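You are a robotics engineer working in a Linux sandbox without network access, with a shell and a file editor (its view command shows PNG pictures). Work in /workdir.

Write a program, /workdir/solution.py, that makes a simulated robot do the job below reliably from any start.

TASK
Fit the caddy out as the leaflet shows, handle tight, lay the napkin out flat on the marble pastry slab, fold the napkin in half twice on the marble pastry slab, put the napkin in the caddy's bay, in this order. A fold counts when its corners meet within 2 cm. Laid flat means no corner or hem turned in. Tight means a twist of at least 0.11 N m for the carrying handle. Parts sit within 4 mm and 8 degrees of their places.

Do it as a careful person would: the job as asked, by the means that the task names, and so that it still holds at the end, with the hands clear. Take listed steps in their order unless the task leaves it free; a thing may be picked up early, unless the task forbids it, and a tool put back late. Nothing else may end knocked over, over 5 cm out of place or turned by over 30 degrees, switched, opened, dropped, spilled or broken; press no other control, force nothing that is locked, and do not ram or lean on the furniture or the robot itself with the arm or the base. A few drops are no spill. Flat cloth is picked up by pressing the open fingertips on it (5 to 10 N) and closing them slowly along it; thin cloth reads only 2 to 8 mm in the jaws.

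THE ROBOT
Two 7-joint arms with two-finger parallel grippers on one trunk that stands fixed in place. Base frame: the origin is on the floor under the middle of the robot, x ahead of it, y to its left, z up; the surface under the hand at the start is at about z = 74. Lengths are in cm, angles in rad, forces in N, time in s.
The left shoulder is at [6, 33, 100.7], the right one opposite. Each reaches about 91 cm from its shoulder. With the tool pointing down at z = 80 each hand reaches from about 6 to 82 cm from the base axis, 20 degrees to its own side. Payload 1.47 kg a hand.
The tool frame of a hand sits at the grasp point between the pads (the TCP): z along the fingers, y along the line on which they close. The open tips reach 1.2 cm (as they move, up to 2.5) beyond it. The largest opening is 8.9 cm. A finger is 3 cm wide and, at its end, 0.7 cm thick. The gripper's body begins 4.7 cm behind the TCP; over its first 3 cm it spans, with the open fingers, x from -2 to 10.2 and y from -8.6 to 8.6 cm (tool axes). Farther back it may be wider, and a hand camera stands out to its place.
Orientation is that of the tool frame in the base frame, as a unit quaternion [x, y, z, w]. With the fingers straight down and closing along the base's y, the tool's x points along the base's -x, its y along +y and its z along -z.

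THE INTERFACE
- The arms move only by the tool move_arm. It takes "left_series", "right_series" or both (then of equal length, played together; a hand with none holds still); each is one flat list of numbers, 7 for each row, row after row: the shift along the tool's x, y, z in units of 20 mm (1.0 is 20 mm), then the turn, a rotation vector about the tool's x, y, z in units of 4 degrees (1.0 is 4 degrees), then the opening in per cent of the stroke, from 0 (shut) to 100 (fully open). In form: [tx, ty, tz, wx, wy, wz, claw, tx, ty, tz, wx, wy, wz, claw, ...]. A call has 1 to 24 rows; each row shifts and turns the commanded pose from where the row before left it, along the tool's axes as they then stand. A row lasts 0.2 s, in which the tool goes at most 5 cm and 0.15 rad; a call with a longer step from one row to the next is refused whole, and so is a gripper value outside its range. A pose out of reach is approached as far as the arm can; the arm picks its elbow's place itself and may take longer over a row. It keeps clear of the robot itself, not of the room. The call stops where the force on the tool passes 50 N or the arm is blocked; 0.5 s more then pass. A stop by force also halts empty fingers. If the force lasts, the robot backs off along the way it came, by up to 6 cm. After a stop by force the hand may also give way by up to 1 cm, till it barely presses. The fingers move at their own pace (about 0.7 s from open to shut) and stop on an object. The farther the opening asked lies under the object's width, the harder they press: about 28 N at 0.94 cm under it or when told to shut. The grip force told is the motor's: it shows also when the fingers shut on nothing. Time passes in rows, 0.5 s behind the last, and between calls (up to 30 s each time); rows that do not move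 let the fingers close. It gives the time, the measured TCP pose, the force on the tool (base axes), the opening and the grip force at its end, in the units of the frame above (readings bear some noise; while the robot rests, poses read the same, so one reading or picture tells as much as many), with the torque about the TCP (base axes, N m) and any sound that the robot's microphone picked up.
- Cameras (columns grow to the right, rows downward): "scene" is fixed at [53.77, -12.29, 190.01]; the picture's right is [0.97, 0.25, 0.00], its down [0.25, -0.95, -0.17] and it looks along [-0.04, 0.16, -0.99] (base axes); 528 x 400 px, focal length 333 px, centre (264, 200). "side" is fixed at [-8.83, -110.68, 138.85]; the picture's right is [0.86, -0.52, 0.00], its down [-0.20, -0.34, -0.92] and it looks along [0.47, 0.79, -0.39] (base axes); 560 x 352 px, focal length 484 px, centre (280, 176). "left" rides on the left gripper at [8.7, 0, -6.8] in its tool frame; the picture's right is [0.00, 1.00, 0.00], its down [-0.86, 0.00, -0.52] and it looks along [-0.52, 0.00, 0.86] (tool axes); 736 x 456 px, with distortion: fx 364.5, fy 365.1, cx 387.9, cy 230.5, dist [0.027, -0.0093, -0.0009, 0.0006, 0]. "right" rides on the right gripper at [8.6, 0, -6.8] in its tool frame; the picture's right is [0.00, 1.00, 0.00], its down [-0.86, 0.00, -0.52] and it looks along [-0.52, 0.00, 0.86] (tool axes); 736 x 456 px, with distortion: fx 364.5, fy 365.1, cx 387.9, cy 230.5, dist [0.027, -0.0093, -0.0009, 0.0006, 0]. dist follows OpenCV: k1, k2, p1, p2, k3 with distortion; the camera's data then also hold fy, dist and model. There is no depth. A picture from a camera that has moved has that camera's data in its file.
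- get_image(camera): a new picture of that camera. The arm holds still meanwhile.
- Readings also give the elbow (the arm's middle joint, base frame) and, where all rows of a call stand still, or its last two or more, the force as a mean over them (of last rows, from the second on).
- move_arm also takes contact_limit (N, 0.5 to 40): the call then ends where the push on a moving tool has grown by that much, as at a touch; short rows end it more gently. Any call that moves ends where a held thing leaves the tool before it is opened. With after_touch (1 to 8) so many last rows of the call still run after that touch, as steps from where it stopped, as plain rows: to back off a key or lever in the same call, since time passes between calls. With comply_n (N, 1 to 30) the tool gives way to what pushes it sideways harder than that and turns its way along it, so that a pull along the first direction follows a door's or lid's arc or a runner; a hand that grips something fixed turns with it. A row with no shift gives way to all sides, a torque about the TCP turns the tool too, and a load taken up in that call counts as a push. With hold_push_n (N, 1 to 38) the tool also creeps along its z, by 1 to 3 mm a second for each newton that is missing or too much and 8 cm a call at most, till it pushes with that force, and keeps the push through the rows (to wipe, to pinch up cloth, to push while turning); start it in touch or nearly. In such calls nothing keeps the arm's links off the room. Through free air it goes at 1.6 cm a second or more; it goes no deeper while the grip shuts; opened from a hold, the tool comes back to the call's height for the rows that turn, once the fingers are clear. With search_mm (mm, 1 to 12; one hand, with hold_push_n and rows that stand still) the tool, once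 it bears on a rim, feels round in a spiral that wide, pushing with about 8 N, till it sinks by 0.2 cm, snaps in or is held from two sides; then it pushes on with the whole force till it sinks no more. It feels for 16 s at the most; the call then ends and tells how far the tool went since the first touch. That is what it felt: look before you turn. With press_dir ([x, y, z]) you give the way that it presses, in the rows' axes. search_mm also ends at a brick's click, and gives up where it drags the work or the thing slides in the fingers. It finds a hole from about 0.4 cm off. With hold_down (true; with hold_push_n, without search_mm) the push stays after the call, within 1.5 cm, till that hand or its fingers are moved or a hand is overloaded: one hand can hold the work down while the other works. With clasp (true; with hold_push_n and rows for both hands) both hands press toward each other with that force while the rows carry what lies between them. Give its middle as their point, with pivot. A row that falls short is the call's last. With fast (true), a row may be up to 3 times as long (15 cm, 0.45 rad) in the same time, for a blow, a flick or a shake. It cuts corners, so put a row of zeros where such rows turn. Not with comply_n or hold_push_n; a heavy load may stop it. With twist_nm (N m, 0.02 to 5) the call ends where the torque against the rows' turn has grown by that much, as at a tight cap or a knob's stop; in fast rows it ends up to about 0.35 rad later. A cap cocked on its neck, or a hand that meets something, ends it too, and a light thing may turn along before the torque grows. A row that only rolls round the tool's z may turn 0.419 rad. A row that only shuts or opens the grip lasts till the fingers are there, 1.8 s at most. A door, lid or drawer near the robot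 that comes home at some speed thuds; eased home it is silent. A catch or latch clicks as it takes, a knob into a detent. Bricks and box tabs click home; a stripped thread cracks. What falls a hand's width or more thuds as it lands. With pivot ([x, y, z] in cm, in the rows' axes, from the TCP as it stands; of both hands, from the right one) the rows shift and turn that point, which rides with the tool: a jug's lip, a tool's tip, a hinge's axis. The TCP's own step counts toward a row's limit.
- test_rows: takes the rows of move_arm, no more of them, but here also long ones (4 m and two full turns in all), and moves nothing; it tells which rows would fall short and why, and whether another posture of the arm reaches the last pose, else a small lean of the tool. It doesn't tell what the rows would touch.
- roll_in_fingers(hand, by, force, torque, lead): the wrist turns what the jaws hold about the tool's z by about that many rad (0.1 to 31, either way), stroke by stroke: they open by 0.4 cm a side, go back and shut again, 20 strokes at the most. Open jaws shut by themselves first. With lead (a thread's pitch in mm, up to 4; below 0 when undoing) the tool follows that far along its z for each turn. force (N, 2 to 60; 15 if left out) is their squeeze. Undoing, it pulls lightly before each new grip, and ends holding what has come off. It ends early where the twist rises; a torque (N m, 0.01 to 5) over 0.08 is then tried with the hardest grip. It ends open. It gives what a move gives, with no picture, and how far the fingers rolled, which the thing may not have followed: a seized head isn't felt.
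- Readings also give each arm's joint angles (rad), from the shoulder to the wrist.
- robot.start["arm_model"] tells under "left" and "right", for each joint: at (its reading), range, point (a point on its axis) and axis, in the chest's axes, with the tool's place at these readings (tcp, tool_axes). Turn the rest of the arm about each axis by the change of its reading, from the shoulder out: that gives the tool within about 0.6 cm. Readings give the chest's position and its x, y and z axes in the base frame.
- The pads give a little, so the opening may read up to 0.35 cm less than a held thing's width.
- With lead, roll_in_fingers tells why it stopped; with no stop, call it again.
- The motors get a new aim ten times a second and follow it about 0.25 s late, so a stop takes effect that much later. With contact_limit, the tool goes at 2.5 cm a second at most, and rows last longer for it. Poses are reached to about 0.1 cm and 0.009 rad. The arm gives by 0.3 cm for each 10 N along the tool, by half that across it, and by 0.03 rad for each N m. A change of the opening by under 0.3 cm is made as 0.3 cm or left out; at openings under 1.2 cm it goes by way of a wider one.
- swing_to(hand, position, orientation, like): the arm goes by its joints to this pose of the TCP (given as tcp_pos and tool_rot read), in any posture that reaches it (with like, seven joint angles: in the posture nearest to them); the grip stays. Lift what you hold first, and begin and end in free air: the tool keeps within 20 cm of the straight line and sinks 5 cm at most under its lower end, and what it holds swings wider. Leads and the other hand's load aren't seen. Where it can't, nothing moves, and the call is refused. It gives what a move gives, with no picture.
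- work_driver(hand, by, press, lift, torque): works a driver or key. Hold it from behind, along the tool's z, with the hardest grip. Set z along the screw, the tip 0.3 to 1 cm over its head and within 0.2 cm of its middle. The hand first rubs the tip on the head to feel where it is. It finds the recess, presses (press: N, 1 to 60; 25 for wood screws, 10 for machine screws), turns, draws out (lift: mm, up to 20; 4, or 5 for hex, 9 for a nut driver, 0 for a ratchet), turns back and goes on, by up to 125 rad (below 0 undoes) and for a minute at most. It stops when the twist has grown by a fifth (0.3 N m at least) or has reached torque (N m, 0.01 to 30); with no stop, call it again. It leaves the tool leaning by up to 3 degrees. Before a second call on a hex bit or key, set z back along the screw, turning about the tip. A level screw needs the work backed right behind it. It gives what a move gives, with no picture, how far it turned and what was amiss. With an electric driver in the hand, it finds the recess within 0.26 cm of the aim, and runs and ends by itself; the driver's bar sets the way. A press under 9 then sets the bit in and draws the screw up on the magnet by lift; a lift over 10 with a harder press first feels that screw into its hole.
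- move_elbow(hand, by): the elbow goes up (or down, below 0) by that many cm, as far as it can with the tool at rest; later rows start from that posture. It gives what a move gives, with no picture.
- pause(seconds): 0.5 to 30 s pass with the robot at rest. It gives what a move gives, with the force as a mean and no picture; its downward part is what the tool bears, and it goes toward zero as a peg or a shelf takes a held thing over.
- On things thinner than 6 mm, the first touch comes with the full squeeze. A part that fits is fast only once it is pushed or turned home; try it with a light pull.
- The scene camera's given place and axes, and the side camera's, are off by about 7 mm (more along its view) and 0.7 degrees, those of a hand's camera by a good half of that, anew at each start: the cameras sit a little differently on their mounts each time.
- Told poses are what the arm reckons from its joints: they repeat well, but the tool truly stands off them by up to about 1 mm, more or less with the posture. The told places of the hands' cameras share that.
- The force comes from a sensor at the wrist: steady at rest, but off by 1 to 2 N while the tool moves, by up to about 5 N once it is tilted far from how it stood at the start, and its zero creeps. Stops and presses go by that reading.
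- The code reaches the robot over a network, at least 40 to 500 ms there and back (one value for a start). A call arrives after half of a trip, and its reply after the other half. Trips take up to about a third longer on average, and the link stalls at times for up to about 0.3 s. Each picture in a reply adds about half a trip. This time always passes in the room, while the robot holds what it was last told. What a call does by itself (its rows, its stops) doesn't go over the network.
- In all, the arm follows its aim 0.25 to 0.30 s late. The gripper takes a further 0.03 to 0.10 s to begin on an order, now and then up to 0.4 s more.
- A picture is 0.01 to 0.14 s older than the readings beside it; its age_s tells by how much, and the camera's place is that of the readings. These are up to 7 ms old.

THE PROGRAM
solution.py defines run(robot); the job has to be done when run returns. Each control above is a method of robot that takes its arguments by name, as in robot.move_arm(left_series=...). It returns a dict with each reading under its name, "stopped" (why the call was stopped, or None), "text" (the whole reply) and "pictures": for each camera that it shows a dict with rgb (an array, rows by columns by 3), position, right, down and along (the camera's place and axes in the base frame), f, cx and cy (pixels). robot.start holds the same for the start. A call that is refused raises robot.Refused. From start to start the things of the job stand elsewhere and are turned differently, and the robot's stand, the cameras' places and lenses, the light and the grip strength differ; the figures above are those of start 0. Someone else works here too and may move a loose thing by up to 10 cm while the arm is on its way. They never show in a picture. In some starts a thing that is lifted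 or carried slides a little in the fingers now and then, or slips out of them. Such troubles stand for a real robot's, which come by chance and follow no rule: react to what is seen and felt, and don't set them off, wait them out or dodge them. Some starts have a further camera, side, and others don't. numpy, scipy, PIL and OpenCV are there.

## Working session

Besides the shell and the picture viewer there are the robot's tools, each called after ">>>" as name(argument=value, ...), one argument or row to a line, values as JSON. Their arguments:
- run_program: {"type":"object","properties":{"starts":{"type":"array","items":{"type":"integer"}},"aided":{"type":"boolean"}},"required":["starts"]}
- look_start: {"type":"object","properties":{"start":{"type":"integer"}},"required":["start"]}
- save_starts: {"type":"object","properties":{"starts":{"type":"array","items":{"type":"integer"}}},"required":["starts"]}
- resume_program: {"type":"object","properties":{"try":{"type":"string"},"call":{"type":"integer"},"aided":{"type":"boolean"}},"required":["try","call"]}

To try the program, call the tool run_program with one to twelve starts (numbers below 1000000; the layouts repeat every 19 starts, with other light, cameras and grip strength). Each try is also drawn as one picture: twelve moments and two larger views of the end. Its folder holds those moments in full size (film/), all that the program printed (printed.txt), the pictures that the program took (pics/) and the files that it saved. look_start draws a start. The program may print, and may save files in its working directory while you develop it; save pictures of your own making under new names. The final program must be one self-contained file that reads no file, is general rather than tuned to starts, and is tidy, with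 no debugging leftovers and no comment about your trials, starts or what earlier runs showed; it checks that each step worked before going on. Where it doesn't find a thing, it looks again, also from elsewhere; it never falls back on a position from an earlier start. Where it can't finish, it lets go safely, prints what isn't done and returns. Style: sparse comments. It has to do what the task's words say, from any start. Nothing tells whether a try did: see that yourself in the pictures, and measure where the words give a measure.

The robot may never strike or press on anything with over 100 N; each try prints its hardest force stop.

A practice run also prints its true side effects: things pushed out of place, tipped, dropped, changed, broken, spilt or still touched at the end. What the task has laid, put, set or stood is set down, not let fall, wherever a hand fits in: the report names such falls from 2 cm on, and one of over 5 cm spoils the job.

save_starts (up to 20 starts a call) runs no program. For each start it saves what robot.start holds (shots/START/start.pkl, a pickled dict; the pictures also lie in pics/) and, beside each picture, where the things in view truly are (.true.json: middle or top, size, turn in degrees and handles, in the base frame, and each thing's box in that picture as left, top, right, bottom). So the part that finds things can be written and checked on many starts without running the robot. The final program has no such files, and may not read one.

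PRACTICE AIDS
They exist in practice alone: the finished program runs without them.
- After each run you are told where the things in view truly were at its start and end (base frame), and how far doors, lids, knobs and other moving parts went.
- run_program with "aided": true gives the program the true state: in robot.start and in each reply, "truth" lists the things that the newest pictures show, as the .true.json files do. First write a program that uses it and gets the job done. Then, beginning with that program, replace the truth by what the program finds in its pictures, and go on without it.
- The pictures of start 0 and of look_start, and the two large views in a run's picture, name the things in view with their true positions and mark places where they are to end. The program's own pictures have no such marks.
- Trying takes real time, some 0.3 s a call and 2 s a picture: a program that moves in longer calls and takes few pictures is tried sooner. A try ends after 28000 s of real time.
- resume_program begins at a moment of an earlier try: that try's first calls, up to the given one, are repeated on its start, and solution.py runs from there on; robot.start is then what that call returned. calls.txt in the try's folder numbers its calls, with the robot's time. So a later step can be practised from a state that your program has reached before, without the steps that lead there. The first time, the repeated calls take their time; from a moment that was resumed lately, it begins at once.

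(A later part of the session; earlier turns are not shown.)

```bash
cd /workdir; sed -n 420,784p src/cloth_do.py
```

```text
        self.approach({hand: (position + 6 * out, axes, grip)})
        rig.go(hand, (position + 0.5 * out,), step=1.5)
        touched = rig.go(hand, (position - (GAP + 0.8) * out,), step=0.2, contact_limit=3)
        side = (rig.pose(hand)[0] - position) @ out + GAP
        log(rig, 'side', touched, side, rig.force(hand))
        self.room.brink = Rect(self.room.brink.world((side, 0)), self.room.brink.angle)
        if abs(side) > 0.6:
            rig.go(hand, (position + 6 * out,), step=1.5)
            raise Halted("the table's side is elsewhere")
        poses = [self.opened(hold, station, width)[hand] for width in np.linspace(hold.width, 0, 8)]
        self.glide([{hand: (position + (side - 0.25 * ramp(i, 7, 2)) * out, axes, grip)}
                    for i, (position, axes, grip) in enumerate(poses[:1] + poses + poses[-1:] * 2)], 2)

    def lift_off(self, hands):
        self.glide([{hand: (self.rig.pose(hand)[0] + 4 * UP,) for hand in hands}], 2)

    def stroke(self, hold, path, stations):
        """Pins the cloth with one finger while the other sweeps outward over it."""
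        self.rub([self.opened(hold, stations[0], width) for width in np.linspace(0, hold.width, int(hold.width / 0.5))], 5)
        self.lift_off(stations[0])

    def slide(self, hold, path, stations):
        self.rub([self.opened(hold, station, hold.width) for station in stations], 4)
        self.lift_off(stations[0])
        self.centre, self.turned = path[-1][0].centre, hold.kind == "turn"
        self.barred.clear()

    def holding(self, hold, hands):
        log(self.rig, 'widths', [self.rig.width(h) for h in hands])
        return all(self.rig.width(hand) > ONE_LAYER for hand in hands)

    def glide(self, stations, step):
        """Moves on through the stations, also after a slip or where an arm falls a little short."""
        while stations:
            try:
                return self.rig.move(stations, step)
            except (Slipped, Short) as stop:
                gaps = [max(norm(pose[0] - self.rig.pose(hand)[0]) for hand, pose in station.items()) for station in stations]
                if isinstance(stop, Short) and min(gaps) > 7:
                    raise
                stations = stations[int(np.argmin(gaps)) + isinstance(stop, Short):]

    def let_go(self, way):
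        """Opens the fingers a little above the surface and draws them off, so that the edge falls flat."""
        rig = self.rig
        station = {hand: rig.pose(hand) for hand in HANDS if rig.grip[hand] < 5}
        station = {hand: (at(position, max(position[2], self.floor(position) - TIP * axes[2, 2] + 1.6 * (rig.width(hand) > 0.06))), axes)
                   for hand, (position, axes) in station.items()}
        if station:
            self.glide([station], 2)
            with suppress(Slipped):
                rig.move([{hand: (None, None, LOOSE) for hand in station} | {"rows": 3}])
            self.glide([self.leaving(station, way, 3, 4, LOOSE)], 2)

    def put_down(self):
        """Lowers what is still held until the fingers bear, and lets go."""
        rig = self.rig
        for hand in HANDS:
            position = rig.pose(hand)[0]
            if rig.grip[hand] < 5 and rig.width(hand) > 0.06:
                with suppress(Halted):
                    rig.go(hand, (at(position, self.floor(position) + TIP + 3),), step=0.5, contact_limit=4)
        with suppress(Halted):
            self.let_go(np.zeros(2))

    def tauten(self, hold, stations):
        """Draws the hands apart until the cloth between them is taut; gives the stations for that span."""
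        rig, taut = self.rig, False
        with suppress(Slipped):
            taut = rig.move([widened(stations[0], WIDEST - hold.span)], 1.0, contact_limit=2.5)
        gained = sum(norm(rig.pose(hand)[0] - position) for hand, (position, _) in stations[0].items())
        log(rig, 'TAUT', taut, hold.span, hold.span + gained, [rig.force(hand) for hand in HANDS], [rig.width(hand) for hand in HANDS])
        return [widened(station, gained - 0.8 * taut) for station in stations]

    def aim(self, hold, frame, stations):
        """Moves the end of a fold's path onto the hem that has come to lie on the slab."""
        seam = Rect(frame.world((hold.depth, 0)), frame.angle)
        hem, flaw = trailing_hem([self.rig.look(hand) for hand in HANDS], seam, self.rig.table + 0.1, self.slab)
        self.under, self.doubt = hem.ends, 3 * np.clip(flaw - 0.9, 0, 1)
        log(self.rig, 'SEAM', seam.local(hem.ends), flaw); self.seen_hem(seam)
        angle = np.clip(0.8 * wrap(bearing(-hem.inward) - seam.angle), -0.12, 0.12)
        found = Rect(seam.world(np.clip(seam.local(hem.ends.mean(0)) - (0.2, 0), -4, 4)), seam.angle + angle)
        return (Rect(found.world(seam.local(frame.centre)), found.angle),
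                [{hand: (at(found.world(seam.local(position)), position[2]), turn(angle * UP) @ axes)
                  for hand, (position, axes) in station.items()} for station in stations])

    def carry(self, hold, path, stations):
        """Pinches the cloth up and takes it along the path."""
        def upto(key):
            return next(i for i, point in enumerate(path, 1) if point[2] > key - 0.01)

        if hold.by_faces:
            self.grasp(hold, stations[0])
        else:
            self.rub([self.opened(hold, stations[0], width) for width in np.linspace(hold.width, 0, int(hold.width / 0.4))], 7)
        hands, step, self.dented = list(stations[0]), 3.0 if hold.by_faces else 4.5, np.inf
        trial, hung, frame = 3 + (hold.kind == "stow"), upto(4 if hold.kind == "stow" else 1), path[-1][0]
        if self.holding(hold, hands):
            self.glide(stations[1:trial], step)
            if self.holding(hold, hands):
                self.glide(stations[trial:hung + 1], step)
                rest = stations[hung + 1:] if hold.stretch == 1 else self.tauten(hold, stations[hung:])
                if hold.kind != "fold":
                    self.rig.call("pause", seconds=1.0)
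                step = {"stow": 2.0, "half": 2.5}.get(hold.kind, step)
                if hold.kind == "half":
                    self.glide(stations[hung + 1:upto(3) + 1], step)
                    frame, rest = self.aim(hold, frame, stations[upto(3):])
                self.glide(rest, step)
                self.holding(hold, hands)
                return self.finish(hold, frame)
            self.glide([{hand: (position + 2.5 * UP, axes) for hand, (position, axes) in station.items()}
                        for station in stations[trial - 2::-1]], step)
        self.let_go(np.zeros(2))
        if hold.kind in ("tip", "chord", "part"):
            self.barred.append(hold)

    def finish(self, hold, frame):
        """Lets go at the end of a path, and strokes out the edge that was held."""
        way = hold.sense * ray(frame.angle)
        self.centre = frame.centre - {"half": 4, "fold": 5, "stow": 5, "tip": 20}.get(hold.kind, 14) * way
        carried = [hold.frame.axes @ spine * (hold.sense, 1) @ frame.axes for spine in self.spines]
        self.spines = {"half": [-way], "fold": self.spines + [-way], "stow": carried}.get(hold.kind, [])
        self.held, self.checked = hold.sense * way * (hold.kind == "hem"), False
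        self.barred.clear()
        self.let_go(way)
        self.released(hold, frame)
        if hold.kind in ("hem", "half"):
            self.smooth(frame.centre + hold.depth * way, way, 7.8, 0.3, hold.span)

    def attempt(self, options, paths, action):
        """Does the best of the options; tells whether there was one."""
        t = time.process_time()
        plan = self.choose(options, paths)[1:]
        log_plan(self, plan, options, t)
        if plan:
            try:
                action(*plan)
            except Halted as halt:
                log(self.rig, 'HALT', halt)
                self.barred.append(plan[0])
                self.put_down()
        return bool(plan)

    # -------- the steps

    def bring_round(self, cloth, options):
        """Turns the napkin on the table if the hands can hardly get at its best pair of places; tells whether it did."""
        def paths(hold):
            for merit, goal in self.goals(hold):
                path = self.sliding(hold, goal)
                swept = at([frame.world(hold.outline) for frame, _, _ in path], self.rig.table)
                if (max(self.ease(*goal.world(pair)) for pair, in hold.needs) > ease + 1
                        and self.room.distance(swept).min() > 0 and self.caddy.margin(swept).max() < -0.5):
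                    yield merit, path

        top = max((worth for worth, _ in options), default=0)
        pairs = [hold.frame.world(hold.points) for worth, hold in options if hold.span and hold.sense > 0 and worth > top - 2]
        ease = max((self.ease(*pair) for pair in pairs), default=AMPLE)
        hull = cv2.approxPolyDP(cv2.convexHull(cloth.outline.astype(np.float32)), 0.7, True)[:, 0]
        holds = [Hold("turn", cloth.centre, ray(angle), 3.5, 7.0, False, 0) for angle in (0.8, 2.4)]
        return ease < 1 and self.attempt(
            [(0, hold.spreading(hold.frame.local(hull), [[hold.frame.local(pair)] for pair in pairs])) for hold in holds
             if cloth.covers(hold.frame.world([(-4.5, 0), (4.5, 0)])).all()], paths, self.slide)

    def spread(self, cloth, options=None):
        turned, self.turned = self.turned, False
        if options is None:
            bounds = np.prod(cv2.minAreaRect(cloth.outline.astype(np.float32))[1])
            stuck = 0.88 * bounds < cloth.area < 0.6 * SIDE ** 2 and self.idle % 2 == 1 or self.idle % 4 == 3
            options = [option for option in ways_to_spread(cloth) if turned or not stuck or option[1].kind == "tip"]
            if not turned and self.bring_round(cloth, options):
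                return
        options = [(worth + (not turned) * min(self.idle, 4) * self.chance.normal(), hold) for worth, hold in options]
        if not self.attempt(options, self.lays, self.carry):
            outs = [ray(angle) for angle in np.arange(0, 2 * np.pi, 0.7)]
            options = [(0, by_tip(cloth.outline[np.argmax(cloth.outline @ out)], out, 1)) for out in outs]
            if not self.attempt(options, self.lays, self.carry):
                self.barred.clear()
                self.shake_off()

    def shake_off(self):
        """Frees the hands of any cloth that has caught on them, over the slab."""
        rig = self.rig
        for hand in HANDS:
            self.room.park(OTHER[hand])
            spot = self.slab.world((0, 12 if hand == "left" else 0))
            heading = rig.outward(hand, spot)
            self.room.reach(hand, rig.in_reach(hand, at(spot, rig.table + 30), tool(heading)), 0)
            rig.go(hand, *[(*rig.in_reach(hand, at(spot, rig.table + height), tool(heading + spin, lean)), 0)
                           for height, spin, lean in ((12, 0, 0.8), (12, 1.5, 0), (12, -1.5, 0), (30, 0, 0))])

    def smooth(self, place, out, bite, beyond, span=0.0):
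        """Strokes the cloth out toward a place on its edge, or toward two; tells whether there was room for it."""
        def still(hold):
            return [(0, [(hold.frame, self.floor(hold.frame.centre), 0)])]

        return (self.attempt(by_stroke(place, out, bite, beyond, span), still, self.stroke)
                or bool(span) and any([self.smooth(place + side * span * across(out), out, bite, beyond) for side in (-0.5, 0.5)]))

    def sliding(self, hold, goal):
        way, spin = goal.centre - hold.frame.centre, wrap(goal.angle - hold.frame.angle)
        return [(Rect(hold.frame.centre + t * way, hold.frame.angle + t * spin), self.floor(goal.centre), t)
                for t in np.linspace(0, 1, math.ceil(max(norm(way) / 0.8, abs(spin) / 0.04)) + 2)[1:]]

    def shift(self, cloth):
        """Slides the open napkin to a better place on the slab, if there is one."""
        def paths(hold):
            return [(merit, path) for merit, goal in self.goals(hold) if len(path := self.sliding(hold, goal)) > 3]

        return self.attempt([(0, whole(Hold("slide", cloth.shape.centre, -edge.inward, 3.5, 7.0, False, 0), SIDE / 2))
                             for edge in edges_of(cloth.shape)[:2]], paths, self.slide)

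    def from_brink(self, cloth, length, holds, paths):
        """Slides the folded napkin until it juts out over the brink; when it does, carries it off by its faces."""
        brink = self.room.brink
        edge = facing(cloth, ray(brink.angle))
        way = unit(sum(np.sign(side.way @ edge.inward) * side.way for side in cloth.edges if abs(side.way @ edge.inward) > 0.7))
        edge = Hem(*(edge.ends.mean(0) + np.outer((1, -1), HALF / 2 * across(way))))
        end = edge.ends.mean(0) + length * edge.inward
        jut, along = brink.local(end)
        log(self.rig, 'jut', jut, edge.inward @ brink.axes[1])
        if abs(jut - JUT) < 0.45 and abs(edge.inward @ brink.axes[1]) < 0.04:
            if self.attempt(holds(edge), lambda hold: paths(hold, edge), self.carry):
                return True
            places = [along + 4, along - 4]
        else:
            places = np.clip(along + np.array([0, 4, -4, 8, -8]), 11 - SLAB[0] / 2, SLAB[0] / 2 - 11)
        for place in places:
            there = Hem(*brink.world([(JUT - length, place + HALF / 2), (JUT - length, place - HALF / 2)]))
            if abs(place) < SLAB[0] / 2 - 10 and self.choose(holds(there), lambda hold: paths(hold, there))[1:]:
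                goal = Rect(brink.world((JUT - 6, place)), brink.angle + np.pi / 2)
                hold = Hold("slide", end - 6 * edge.inward, across(edge.inward), 2.0, 4.0, False, 0)
                return self.attempt([(0, hold)], lambda hold: [(0, self.sliding(hold, goal))], self.slide)
        return False

    def lay_out(self, cloth):
        """One move toward the napkin lying flat on the slab; when it does, the first fold."""
        depths = [depth for depth, _, _ in cloth.dents]
        if cloth.area < 0.83 * SIDE ** 2 or max(depths) > 6:
            return self.spread(cloth)
        self.turned = False
        dents = sorted((dent for dent in cloth.dents if dent[0] > (1.0 if self.idle < 7 else 1.6)), key=lambda dent: -dent[0])
        dented, before = sum(depth for depth, _, _ in dents), self.dented
        astray = self.slab.margin(cloth.corners).min() < 0.2
        if dents and dented < min(before - 1.0, 7 + 5 * self.held.any() + 20 * bool(self.idle)) and not (astray and len(dents) > 1):
            self.dented = dented
            if any([self.smooth(place, out, max(4.8, depth + 1.5), depth) for depth, place, out in dents[:3]]):
                return
        if dents or astray or not self.fold(cloth):
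            flip = bool(dents) and before < np.inf
            options = [(worth + min(self.idle, 3) * self.chance.normal(), hold) for worth, hold in ways_to_turn(cloth, flip)]
            self.attempt(options, self.lays, self.carry) or self.shift(cloth) or self.spread(cloth)

    def fold(self, cloth):
        return self.attempt([(-2 * edge.inward @ self.held, Hold("half", edge.ends.mean(0), -edge.inward, span=edge.length - 2 * INSET))
                             for edge in cloth.edges], self.halvings, self.carry)

    def fold_again(self, cloth):
        def holds(edge):
            return [(0, by_faces("fold", self.room.brink, edge, SIDE, -1, (0.35, 0, -0.25, -0.6)))]

        index = min(self.open_corners(cloth), key=lambda index: self.room.brink.local(cloth.corners[index])[0])
        self.under, self.doubt = [cloth.top_corner(index)[0], cloth.dents[3 * index][1]], 0.0
        return self.from_brink(cloth, SIDE, holds, lambda hold, edge: self.arc(hold, edge, 1.3))

    def stow(self, cloth):
        def holds(edge):
            return [(4 * tilt, by_faces("stow", self.room.brink, edge, HALF, sense, (0.55, 0, 0, 0, sense * tilt / 2, sense * tilt)))
                    for tilt in (0.5, 0.25, 0, -0.2) for sense in (1, -1)]

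        self.under = []
        if self.juts(cloth):
            self.room.park("right")
            with suppress(Failed):
                self.fitter.find_caddy()
        return self.from_brink(cloth, HALF, holds, lambda hold, edge: self.trailing(hold))

    def tuck_in(self, cloth):
        """Slides the packet to the middle of the bay."""
        holds = [Hold("slide", cloth.shape.centre, edge.inward, 2.0, 4.0, False, 0) for edge in cloth.edges[:2]]
        spin = wrap(4 * (self.bay.angle - cloth.shape.angle)) / 4
        return self.attempt([(0, hold) for hold in holds],
                            lambda hold: [(0, self.sliding(hold, Rect(self.bay.centre, hold.frame.angle + spin)))], self.slide)

    def unfold(self, cloth):
        """Opens a fold that came out badly, if it can by the top layer's hem."""
        options = None
        if len(self.spines) == 1:
            edge = facing(cloth, self.spines[0])
            tops = sorted((cloth.top_corner(index) for index in self.open_corners(cloth)), key=lambda top: top[0] @ edge.way)
            hem = Hem(*(end + (np.clip((top - end) @ edge.inward, 0, 4) + 2.5 * (match < 0.75)) * edge.inward
                        for end, (top, match) in zip(edge.ends, tops)))
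            options = [(30 + 3 * sense, by_hem(hem, sense, 4.5, bite=6.2, pinned=False, tilt=0)) for sense in (1, -1)]
        self.spines, self.undone = [], self.undone + 1
        self.spread(cloth, options)

    def juts(self, cloth):
        return self.room.brink.local(cloth.outline)[:, 0].max() > 0

    def misfit(self, cloth):
        """How far the outline is from that of a napkin folded as often as this one was."""
        long = [len(self.spines) == 1 and abs(edge.way @ self.spines[0]) < 0.7 for edge in cloth.edges]
        gaps = abs(np.array([edge.length for edge in cloth.edges]) - np.where(long, SIDE, HALF))
        return max(gaps.max(), max(dent[0] for dent in cloth.dents[::3]) - 0.3) - 2.5 * self.juts(cloth)

    def open_corners(self, cloth):
        """The corners of the outline at which the napkin's own corners lie."""
        return np.argsort(cloth.corners @ sum(self.spines))[:3 - len(self.spines)]

    def gap(self, cloth, index):
        """How far apart the layers' corners lie there, from the top one, the outline and what was seen beneath."""
        top, match = cloth.top_corner(index)
        corners = [top, cloth.dents[3 * index][1]] + [point for point in self.under if norm(point - top) < 9]
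        gap = max(norm(a - b) for a, b in itertools.combinations(corners, 2)) + 6 * max(0.85 - match, 0) + self.doubt
        return self.seen_gap(cloth, index, gap, corners, match) or gap

    def mend(self, cloth):
        """Strokes out or undoes a fold whose corners do not meet; tells whether it had to."""
        gaps = {} if self.checked or self.juts(cloth) else {index: self.gap(cloth, index) for index in self.open_corners(cloth)}
        fair, limit = MEETING[len(self.spines) - 1]
        worst, before = max(gaps.values(), default=0), self.dented
        self.dented = min(worst, before)
        if fair < worst < min(before - 0.3, 4) and any([self.smooth(*cloth.dents[3 * index][1:], 6.0, -0.2)
                                                        for index, gap in gaps.items() if gap > fair]):
            return True
        self.checked = worst < limit + 0.1 * self.undone
        if not self.checked:
            self.unfold(cloth)
        return not self.spines

    def advance(self, cloth):
        """Makes the next move; tells whether the napkin lies folded in the bay instead."""
        on_caddy = self.caddy.margin(cloth.outline).max() > 0
        while self.spines and (self.misfit(cloth) > 4 or on_caddy and (len(self.spines) == 1 or self.bay.margin(cloth.centre) < 3)):
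            self.spines.pop()
        progress = cloth.area + 2 * SIDE ** 2 * len(self.spines)
        if not self.turned:
            self.idle = 0 if progress > self.widest + 30 or progress < self.widest - 400 else self.idle + 1
            self.widest = max(self.widest, progress) if self.idle else progress
        log(self.rig, 'STAGE', len(self.spines), self.idle, self.spines and self.misfit(cloth))
        if not self.spines:
            self.lay_out(cloth)
        elif self.idle > 12 or self.misfit(cloth) > 2.5:
            self.unfold(cloth)
        elif on_caddy and self.bay.margin(cloth.corners).min() < -0.5:
            self.tuck_in(cloth) or self.unfold(cloth)
        elif not self.mend(cloth):
            if on_caddy:
                return True
            (self.fold_again if len(self.spines) == 1 else self.stow)(cloth) or self.unfold(cloth)
        return False

    def do(self):
        for _ in range(MOVES):
            try:
                if self.advance(self.look()):
                    return
            except (Halted, ValueError, IndexError):
                self.put_down()
        raise Failed("the napkin is not " + ("laid flat and folded", "folded a second time", "in the bay")[len(self.spines)])


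MOVES, HALF = 70, 16.3
MEETING = (1.5, 1.95), (1.7, 1.95)
```

```bash
cd /workdir; cat src/cloth_see.py src/main.py src/exp13.py src/exp7.py src/dbg.py src/dbgc.py
```

```text
# ---------------------------------------------------------------- seeing the napkin

SIDE = 33.0
PITCH = SIDE / 8
STRIPE = 0.75
CHECK = PITCH - STRIPE


def disc(radius):
    size = 2 * int(round(radius)) + 1
    return cv2.getStructuringElement(cv2.MORPH_ELLIPSE, (size, size))


def largest(mask):
    labels, _ = ndimage.label(mask)
    return ndimage.binary_fill_holes(labels == 1 + np.argmax(np.bincount(labels.ravel())[1:]))


def straight(points, hem, picked):
    """The line (normal, offset) through most of the picked points, which lie about along a hem."""
    along, inward = ((points - hem.ends.mean(0)) @ way for way in (hem.way, hem.inward))
    line = np.array([0, np.median(inward[picked]) if picked.sum() > 10 else 0])
    for _ in range(8 * (picked.sum() > 10)):
        line = np.polyfit(along, inward, 1, w=picked / np.hypot(1, (inward - np.polyval(line, along)) / 0.25))
    normal = hem.inward - line[0] * hem.way
    return np.array([*normal, normal @ hem.ends.mean(0) + line[1]])


def crossing(*lines):
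    return np.linalg.lstsq(np.array(lines)[:, :2], np.array(lines)[:, 2], rcond=None)[0]


class Hem:
    """A straight stretch of the napkin's own edge, with the cloth on its left."""

    def __init__(self, start, end):
        self.ends, self.length, self.way = np.array([start, end]), norm(end - start), unit(end - start)
        self.inward = across(self.way)
        self.checks, self.corner = [], [0.0, 0.0]


def edges_of(shape):
    corners = shape.corners()
    return [Hem(start, end) for start, end in zip(corners, np.roll(corners, -1, 0))]


class Cloth:
    """The napkin as pictures from above show it: outline, whole checks and hems."""

    def __init__(self, views, centre, z, slab):
        self.grid = grid = Grid(centre, 42, 0.125, z)
        self.rgb, self.seen = np.zeros(grid.shape + (3,), np.uint8), np.zeros(grid.shape, bool)
        for view in views:
            seen = view.sees(grid.points)
            self.rgb[seen], self.seen = view.sample(view.rgb, grid.points)[seen], self.seen | seen
        self.tone = greenness(self.rgb)
        sure = self.seen & (self.tone > 0.25)
        if sure.sum() * grid.step ** 2 < 30:
            raise Failed("the napkin is not in view")
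        green = (self.seen & (self.tone > 0.33 * np.median(self.tone[sure]))).astype(np.uint8)
        green = cv2.morphologyEx(green, cv2.MORPH_OPEN, disc(1))
        self.mask = self._with_border(largest(cv2.morphologyEx(green, cv2.MORPH_CLOSE, disc(1.1 / grid.step))), slab)
        self.green = (green > 0) & self.mask
        self.area = self.mask.sum() * grid.step ** 2
        self.centre = grid.xy[self.mask].mean(0)
        self.cut = grid.xy[ndimage.binary_dilation(self.mask, iterations=8) & ~self.seen]
        contour = max(cv2.findContours(self.mask.astype(np.uint8), cv2.RETR_EXTERNAL,
                                       cv2.CHAIN_APPROX_NONE)[0], key=len)
        self.outline = grid.place(contour[:, 0, ::-1])
        if cv2.contourArea(self.outline.astype(np.float32), oriented=True) < 0:
            self.outline = self.outline[::-1]
        self.checks = self._whole_checks()
        self.hems = self._hems()

    def _with_border(self, mask, slab):
        """Adds the pale stripes along the edge, which are yellower than marble and greener than wood."""
        logs = np.log(cv2.GaussianBlur(self.rgb.astype(np.float32), (0, 0), 1.0) + 4)
        away, on_slab, pale = ndimage.distance_transform_edt(~mask) * self.grid.step, slab.margin(self.grid.xy), mask.copy()
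        for ground, tint, rise in ((on_slab > 0.5, logs[..., 1] - logs[..., 2], 0.065), (on_slab < -0.5, self.tone, 0.15)):
            ring = (ground & self.seen & (away > 1.3) & (away < 3)).astype(np.float32)
            weight = cv2.GaussianBlur(ring, (0, 0), 12)
            beside = cv2.GaussianBlur(tint * ring, (0, 0), 12) / (weight + 1e-6)
            pale |= ground & self.seen & (away < 1.1) & (weight > 0.01) & (tint > beside + rise)
        return largest(mask | cv2.morphologyEx(pale.astype(np.uint8), cv2.MORPH_OPEN, disc(2)))

    @cached_property
    def shape(self):
        """The rectangle that fits the outline best."""
        centre, size, angle = cv2.minAreaRect(self.outline.astype(np.float32))
        rect = Rect(centre, math.radians(angle), size)
        for _ in range(3):
            local = rect.local(self.outline)
            axis = np.argmin(rect.size / 2 - abs(local), 1)
            sides = [local[(axis == i) & (sign * local[:, i] > 0)] for i in (0, 1) for sign in (-1, 1)]
            if min(map(len, sides)) < 10:
                break
            spread = np.concatenate([(side - side.mean(0)) @ (1, 1j) * (1j if i < 2 else 1) for i, side in enumerate(sides)])
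            low, high = np.reshape([np.median(side[:, i // 2]) for i, side in enumerate(sides)], (2, 2)).T
            rect = Rect(rect.world((low + high) / 2), rect.angle + np.angle((spread ** 2).sum()) / 2, high - low)
        return rect

    @cached_property
    def corners(self):
        """Where the straight lines along the outline's four sides cross."""
        lines = [straight(self.outline, edge, (abs((self.outline - edge.ends.mean(0)) @ edge.way) < edge.length / 2 - 1.5)
                          & ((self.outline - edge.ends[0]) @ edge.inward < 4)) for edge in edges_of(self.shape)]
        return np.array([crossing(lines[index - 1], line) for index, line in enumerate(lines)])

    @cached_property
    def edges(self):
        return [Hem(start, end) for start, end in zip(self.corners, np.roll(self.corners, -1, 0))]

    @cached_property
    def dents(self):
        """Where the outline falls short of a whole napkin's, as (depth, place on the outline, way out)."""
        dents = []
        for index, edge in enumerate(self.edges):
            before, after = self.edges[index - 1], self.edges[index - 3]
            out = -unit(edge.inward + before.inward)
            near = self.outline[np.argmin(np.linalg.norm(self.outline - edge.ends[0], axis=1))]
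            gap = norm(near - edge.ends[0])
            dents.append((gap, near, out if gap < 1.5 else unit(out + unit(edge.ends[0] - near))))
            along, inward = ((self.outline - edge.ends[0]) @ way for way in (edge.way, edge.inward))
            for share in (0.27, 0.73):
                notch = inward * ((inward < 8) & (abs(along - share * edge.length) < 0.23 * edge.length)
                                  & (np.minimum(along, edge.length - along) > 2 + 1.5 * inward))
                short = SIDE - before.length - share * (after.length - before.length)
                place = self.outline[np.argmax(notch)] if notch.max() > short else edge.ends[0] + share * edge.length * edge.way
                dents.append((max(notch.max(), short), place, -edge.inward))
        return dents

    def covers(self, xy):
        return self.grid.read(self.mask, xy) > 0.5

    def top_corner(self, index):
        """The top layer's corner near that of the outline, found by its checks, and how well these match."""
        step, ways = self.grid.step, np.array([self.edges[index].way, -self.edges[index - 1].way])
        span, reach = np.arange(0, 2 * PITCH, step), np.arange(-1.4, 3.4 + 2 * PITCH, step)
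        checks = cv2.GaussianBlur(np.outer(*[span % PITCH < CHECK] * 2).astype(np.float32), (0, 0), 1.5)
        matches = []
        for spins in itertools.product(np.linspace(-0.15, 0.15, 7), repeat=2):
            axes = np.array([ray(bearing(way) + spin) for way, spin in zip(ways, spins)])
            patch = self.grid.read(self.green, self.corners[index] + lattice(reach, reach) @ axes).reshape(len(reach), -1)
            match = cv2.matchTemplate(cv2.GaussianBlur(patch, (0, 0), 1.5), checks, cv2.TM_CCOEFF_NORMED)
            merit = match - 0.045 * step * np.indices(match.shape).sum(0)
            cell = np.unravel_index(np.argmax(merit), merit.shape)
            matches.append((merit[cell], match[cell], self.corners[index] + reach[list(cell)] @ axes, axes))
        _, match, corner, axes = max(matches, key=lambda found: found[0])
        beyond = lattice((-0.5, -0.35), np.linspace(0.4, 3, 8))
        striped = [self.grid.read(self.mask & ~self.green, corner + strip @ axes).mean() > 0.6 for strip in (beyond, beyond[:, ::-1])]
        whole = self.grid.read(self.green, corner + lattice(*[np.linspace(0.4, 3, 8)] * 2) @ axes).mean()
        return corner - STRIPE * np.array(striped) @ axes, match * whole

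    def _whole_checks(self):
        checks = []
        labels, _ = ndimage.label(self.green)
        for index, box in enumerate(ndimage.find_objects(labels), 1):
            xy = self.grid.xy[box][labels[box] == index]
            area = len(xy) * self.grid.step ** 2
            if not 0.72 * CHECK ** 2 < area < 1.3 * CHECK ** 2:
                continue
            centre = xy.mean(0)
            angle = (np.angle(np.sum(((xy - centre) @ [1, 1j]) ** 4)) + np.pi) / 4
            local = (xy - centre) @ np.array([ray(angle), across(ray(angle))]).T
            sides = np.ptp(local, axis=0)
            if area > 0.86 * sides.prod() and np.all(abs(sides - CHECK) < 0.65):
                checks.append((centre, angle))
        return checks

    def _hems(self):
        hems = []
        probe = np.array([(out, side) for out in (1.5, 2.2, 2.9) for side in (-1.1, 0, 1.1)])
        for (centre, angle), quarter in itertools.product(self.checks, range(4)):
            out = ray(angle + quarter * np.pi / 2)
            edge = centre + out * CHECK / 2
            beyond = edge + probe @ np.array([out, across(out)])
            if self.covers(beyond).any() or self.grid.read(self.seen, beyond).min() < 0.5:
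                continue
            found = Hem(*self._follow(self.outline[np.argmin(np.linalg.norm(self.outline - edge, axis=1))], across(out)))
            if abs(found.way @ out) > 0.13 or not -0.5 < (edge - found.ends[0]) @ found.inward < STRIPE + 0.5:
                continue
            for hem in hems:
                if np.linalg.norm(hem.ends - found.ends, axis=1).max() < 2.5:
                    break
            else:
                hems.append(hem := found)
            hem.checks.append(centre)
        for hem, other, end in itertools.product(hems, hems, (0, 1)):
            if abs(other.way @ hem.way) < 0.25 and norm(other.ends[1 - end] - hem.ends[end]) < 2.6:
                reach = (other.ends[0] - hem.ends[0]) @ other.inward / (hem.way @ other.inward)
                gap = np.linalg.norm(self.outline - hem.ends[0] - reach * hem.way, axis=1).min()
                hem.corner[end] = 1.0 if gap < 0.55 else 0.5
        return [hem for hem in hems if len(hem.checks) > 1 or any(hem.corner)]

    def tips(self):
        """Jutting points of the outline as (likeness to a true corner, place, way out), best first."""
        steps = np.linalg.norm(np.diff(self.outline, axis=0, append=self.outline[:1]), axis=1)
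        run = np.cumsum(steps) - steps

        def outline_at(offset):
            return np.stack([np.interp(run + offset, run, xy, period=steps.sum()) for xy in self.outline.T], -1)

        arms = [(outline_at(5.0 * side) - outline_at(0.5 * side)) @ [1, 1j] for side in (-1, 1)]
        bend = np.angle(-arms[1] / arms[0])
        slope = np.gradient(cv2.GaussianBlur(self.tone, (0, 0), 1.0))
        slope = (slope[0] + 1j * slope[1]) * ndimage.binary_erosion(self.mask, iterations=6)
        weave = slope ** 4 / (abs(slope) ** 2 + 1e-9)
        tips = []
        for i in np.flatnonzero((bend > 0.6) & (bend == ndimage.maximum_filter1d(bend, 41, mode="wrap"))):
            out = np.angle(-sum(arm[i] / abs(arm[i]) for arm in arms))
            near = np.linalg.norm(self.grid.xy - self.outline[i], axis=-1) < 8.0
            grain = weave[near].sum() / (abs(weave[near]).sum() + 1e-9)
            square = np.mean([np.real(grain * np.conj(arm[i] / abs(arm[i])) ** 4) for arm in arms])
            tips.append((square - 0.6 * abs(bend[i] - np.pi / 2), self.outline[i], ray(out)))
        return sorted(tips, key=lambda tip: -tip[0])

    def _follow(self, point, way):
        """The ends of the straight run of the outline through a point."""
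        count = len(self.outline)
        middle = int(np.argmin(np.linalg.norm(self.outline - point, axis=1)))
        ring = np.roll(self.outline, count // 2 - middle, axis=0)
        for tolerance in (0.7, 0.9, 1.0):
            off = np.flatnonzero(abs((ring - point) @ across(way)) > tolerance)
            first = off[off < count // 2].max(initial=-1) + 1
            run = ring[first:off[off > count // 2].min(initial=count)]
            along = (run - point) @ way
            core = run[(along > along.min() + 0.8) & (along < along.max() - 0.8)]
            if len(core) > 20:
                point, fitted = core.mean(0), np.linalg.svd(core - core.mean(0), full_matrices=False)[2][0]
                way = fitted * np.sign(fitted @ way)
        along, off = (run - point) @ way, (run - point) @ across(way)
        ends = []
        for limit, sign in ((along.min(), 1), (along.max(), -1)):
            near = abs(along - limit - 2.0 * sign) < 1.0
            ends.append(point + limit * way + (np.median(off[near]) if near.any() else 0) * across(way))
        return ends


def trailing_hem(views, seam, z, slab):
    """The hem that lies along the seam's y axis while the rest hangs, and how far it is from lying flat."""
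    points = [np.zeros((0, 2))]
    for view in views:
        with suppress(Failed):
            cloth = Cloth([view], seam.centre, z, slab)
            points.append(cloth.outline[cloth.grid.read(ndimage.binary_erosion(cloth.seen, iterations=8), cloth.outline) > 0.5])
    points = np.concatenate(points)
    ahead, aside = seam.local(points).T
    right, front, left, _ = edges_of(Rect(seam.world((-SIDE / 2, 0)), seam.angle, (SIDE, SIDE)))
    ends = []
    for sign, side in ((-1, right), (1, left)):
        line = straight(points, front, (ahead > -5) & (abs(sign * aside - 10.5) < 4))
        ends.append(crossing(line, straight(points, side, (sign * aside > 11) & (abs(points @ line[:2] - line[2] - 3.5) < 2.5))))
    hem, middle = Hem(*ends), points[(ahead > -5) & (abs(aside) < 12)]
    if len(middle) < 50:
        return front, np.inf
    return hem, max(np.percentile(abs((middle - ends[0]) @ hem.inward), 85), abs(hem.length - SIDE),
                    *(np.linalg.norm(points - end, axis=1).min() for end in ends))
# ---------------------------------------------------------------- the job

def run(robot):
    rig = Rig(robot)
    room = Room(rig)
    to_do = ["fit the caddy out", "lay out, fold and stow the napkin", "look the caddy over"]
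    try:
        slab, views = survey(rig, room)
        fitter = Fitter(rig, room, slab, views)
        for step in (fitter.fit_out, Napkin(rig, room, slab, fitter).do, fitter.fit_out):
            step()
            to_do.pop(0)
    except (Failed, Halted) as trouble:
        print(f"Stopped: {trouble}. Not done: {'; '.join(to_do)}.")
    for hand in HANDS:
        with suppress(Halted):
            room.park(hand)

def corners_now(self):
    return np.array(TRUTH['napkin']['own_corners'])
def seen_gap(self, cloth, index, est, corners, match):
    if 'napkin' not in TRUTH: return log(self.rig, 'GAP', NPIC[0], len(self.spines), est, est)
    n0 = NPIC[0]; out = -unit(cloth.edges[index].inward + cloth.edges[index - 1].inward); hand = HANDS[int(cloth.centre[1] <= 8)]
    try:
        self.room.park(OTHER[hand])
        for s in (0.65, -0.55): self.close_view(hand, cloth.corners[index] - 1.5 * out, s * out)
    except Halted as h: log(self.rig, 'CLOSE HALT', h)
    pickle.dump(dict(n0=n0, n1=NPIC[0], index=index, corners=cloth.corners, spines=self.spines, under=self.under, doubt=self.doubt, est=est, seen=corners, match=match, slab=(self.slab.centre, self.slab.angle), floor=self.floor(cloth.centre), q=corners_now(self)), open('gap_%03d.pkl' % NPIC[0], 'wb'))
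    q = corners_now(self); place = cloth.corners[index]; R = np.array([cloth.edges[index].way, -cloth.edges[index - 1].way])
    if abs(R[0] @ self.spines[-1]) < 0.7: R = R[::-1]
    q = q[np.argsort(np.linalg.norm(q[:, :2] - place, axis=1))[:2 * len(self.spines)]]; q = q[np.argsort(-q[:, 2])]
    gap = max(norm(a - b) for a, b in itertools.combinations(q, 2))
    log(self.rig, 'GAP', NPIC[0], len(self.spines), gap, est, 'm', match, 'doubt', self.doubt, 'seen', np.round((np.array(corners) - place) @ R.T, 1), 'q', np.round(at((q[:, :2] - place) @ R.T, q[:, 2] - 74), 1))
    return gap
Napkin.seen_gap = seen_gap
ORDER = [None]
def seen_hem(self, seam):
    if 'napkin' not in TRUTH: return
    q = corners_now(self); order = np.argsort(q[:, 2]); local = seam.local(q)
    ORDER[0] = [i for pair in (order[:2], order[2:]) for i in sorted(pair, key=lambda i: local[i, 1])]
    log(self.rig, 'HEM', NPIC[0], seam.centre, np.degrees(seam.angle), np.round(at(local, q[:, 2] - 74)[ORDER[0]], 1))
Napkin.seen_hem = seen_hem
def released(self, hold, frame):
    if hold.kind in ('half', 'fold') and 'napkin' in TRUTH:
        if hold.kind == 'half':
            try:
                way = ray(frame.angle); side = across(way) * np.sign(across(way)[1]); spots = {h: frame.centre + hold.depth * way + s * 15.5 * side for h, s in zip(HANDS, (1, -1))}
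                if norm(self.rig.pose('left')[0][:2] - spots['left']) > norm(self.rig.pose('left')[0][:2] - spots['right']): spots = dict(left=spots['right'], right=spots['left'])
                self.rig.move([{h: self.rig.above(h, 14) for h in HANDS}])
                for h in HANDS: self.close_view(h, spots[h], 0.55 * way + 0.2 * unit(spots[h] - frame.centre))
            except Halted as h: log(self.rig, 'CLOSE HALT', h)
            pickle.dump(dict(n1=NPIC[0], spots=spots, way=way, slab=(self.slab.centre, self.slab.angle), q=corners_now(self), order=ORDER[0], under=self.under), open('rel_%03d.pkl' % NPIC[0], 'wb'))
        else: self.rig.picture('right')
        q = corners_now(self)
        local = at(Rect(frame.world((hold.sense * hold.depth, 0)), frame.angle + np.pi * (hold.sense < 0)).local(q), q[:, 2] - 74)
        local = local[ORDER[0]] if ORDER[0] is not None else local
        log(self.rig, 'RELEASED', NPIC[0], hold.kind, hold.sense, hold.tag[0], np.round(local, 1))
Napkin.released = released
_advance = Napkin.advance
def advance(self, cloth):
    t = self.rig.state['time_s']
    if t > CAP + 90 * len(self.spines): raise Failed('time cap')
    return _advance(self, cloth)
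Napkin.advance = advance
CAP = 640
def setup(robot):
    rig = Rig(robot); room = Room(rig)
    for o in robot.start.get('truth', []): TRUTH[o['name']] = o
    slab, views = survey(rig, room)
    fitter = Fitter(rig, room, slab, views)
    for name, shape in SHAPES.items():
        fitter.seated.add(name); fitter.note(name, fitter.seat(name))
        o = TRUTH.get({'handle': 'carrying handle', 'lid': 'mustard pot lid'}.get(name, name))
        if o: room.add('loose ' + name, Rect(o['centre'], 0), o['centre'][2] + shape.height / 2, shape.radius)
    return rig, room, slab, fitter

def run(robot):
    try:
        try: spy(robot)
        except Exception: pass
        rig, room, slab, fitter = setup(robot)
        Napkin(rig, room, slab, fitter).do()
    except Exception:
        print(traceback.format_exc(), file=LOG, flush=True)
import pickle, time, traceback
T0 = time.time(); LOG = open('log.txt', 'w')
def fmt(x):
    if isinstance(x, (np.ndarray, float, np.floating)): return np.round(x, 2).tolist()
    if isinstance(x, (tuple, list)): return [fmt(y) for y in x]
    if isinstance(x, dict): return {k: fmt(y) for k, y in x.items() if k not in ('box', 'size', 'name')}
    return x
def log(rig, *a):
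    print('[%.0f/%.0f]' % (rig.state['time_s'], time.time() - T0), *[fmt(x) for x in a], file=LOG, flush=True)
TRUTH = {}
NPIC = [0]
def err(name, place):
    o = TRUTH.get({'handle': 'carrying handle', 'lid': 'mustard pot lid'}.get(name, name))
    return o and (place.along(SHAPES[name].height / 2) - o['centre'], o['tilt'])
def picture(self, camera):
    reply = self.robot.get_image(camera=camera)
    picture = reply["pictures"][camera]
    for o in reply.get('truth') or []: TRUTH[o['name']] = o
    args = (camera, self.pose(camera), self.width(camera)) if camera in HANDS else ()
    NPIC[0] += 1
    pic = dict(picture); pic['rgb'] = cv2.imencode('.png', np.asarray(pic['rgb']))[1]
    pickle.dump(dict(picture=pic, args=args, mount=self.mount.get(camera), white=self.white.get(camera), table=self.table, truth=reply.get('truth'), time=self.state['time_s']), open('view_%03d_%s.pkl' % (NPIC[0], camera), 'wb'))
    return picture
Rig.picture = picture
_call = Rig.call
def call(self, name, **kw):
    try: return _call(self, name, **kw)
    finally:
        for line in self.state['text'].split('\n'):
            if 'out of reach' in line or 'sound' in line or 'clear of' in line or ('stop' in line and 'as was asked' not in line and 'so far' not in line): log(self, '  !', line[:200], *[np.round(self.state[h + '_joint angles'], 1) for h in HANDS if 'reach' in line])
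Rig.call = call
def _hinit(self, *a):
    Exception.__init__(self, *a); print('   HALTED', str(a)[:150], file=LOG, flush=True)
Halted.__init__ = _hinit
_look = Napkin.look
def look(self):
    cloth = _look(self); n = TRUTH.get('napkin')
    extra = ()
    if n:
        q = np.array(n['own_corners']); d = sorted(norm(a - b) for a, b in itertools.combinations(q, 2))
        extra = 'open', n['lies_open'], 'top', n.get('top_z'), 'gaps', np.round(d, 1), 'z', np.round(q[:, 2] - 74, 1)
        if self.spines:
            w = self.spines[-1]; extra += 'local', np.round(Rect(q.mean(0), bearing(w)).local(q), 1)
    log(self.rig, 'LOOK', NPIC[0], *extra, 'area', cloth.area / SIDE ** 2, 'size', cloth.shape.size, 'edges', [e.length for e in cloth.edges], 'dents', np.round([d[0] for d in cloth.dents][::3 if self.spines else 1], 1), 'cut', len(cloth.cut), 'hems', [(round(h.length), sum(h.corner)) for h in cloth.hems])
    return cloth
Napkin.look = look
def log_plan(self, plan, options, t):
    if not plan: return log(self.rig, 'NO PLAN', [(round(w), h.kind) for w, h in options])
    hold, path, st = plan
    log(self.rig, 'LAY', hold.kind, hold.frame.centre, round(np.degrees(hold.frame.angle)), 2 * hold.points[0, 1], 'sense', hold.sense, list(st[0]), 'to', path[-1][0].centre - self.slab.centre, round(np.degrees(wrap(path[-1][0].angle + np.pi * (hold.sense < 0)))),
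        'lean', [norm(split(r)[0]) for _, r in st[0].values()], [norm(split(r)[0]) for _, r in st[-1].values()], 'best', max((round(w), h.kind) for w, h in options), 'tag', hold.tag, 'q1', [round(self.rig.state[h + '_joint angles'][0], 1) for h in HANDS], 'cpu', time.process_time() - t, 'tests', TESTS[:]); TESTS.clear()
TESTS = []
_possible = Rig.possible
def possible(self, stations):
    ok = _possible(self, stations); TESTS.append(ok and 1 or LAST[0]); return ok
Rig.possible = possible
LAST = ['']
def spy(robot):
    inner = robot.test_rows
    def test_rows(**k):
        try: r = inner(**k)
        except robot.Refused as e:
            print('test refused', e, file=LOG, flush=True); raise
        LAST[0] = r['text'].replace(' hand would fall short:', '').replace('the arm would meet', '')[:50]; return r
    robot.test_rows = test_rows
```

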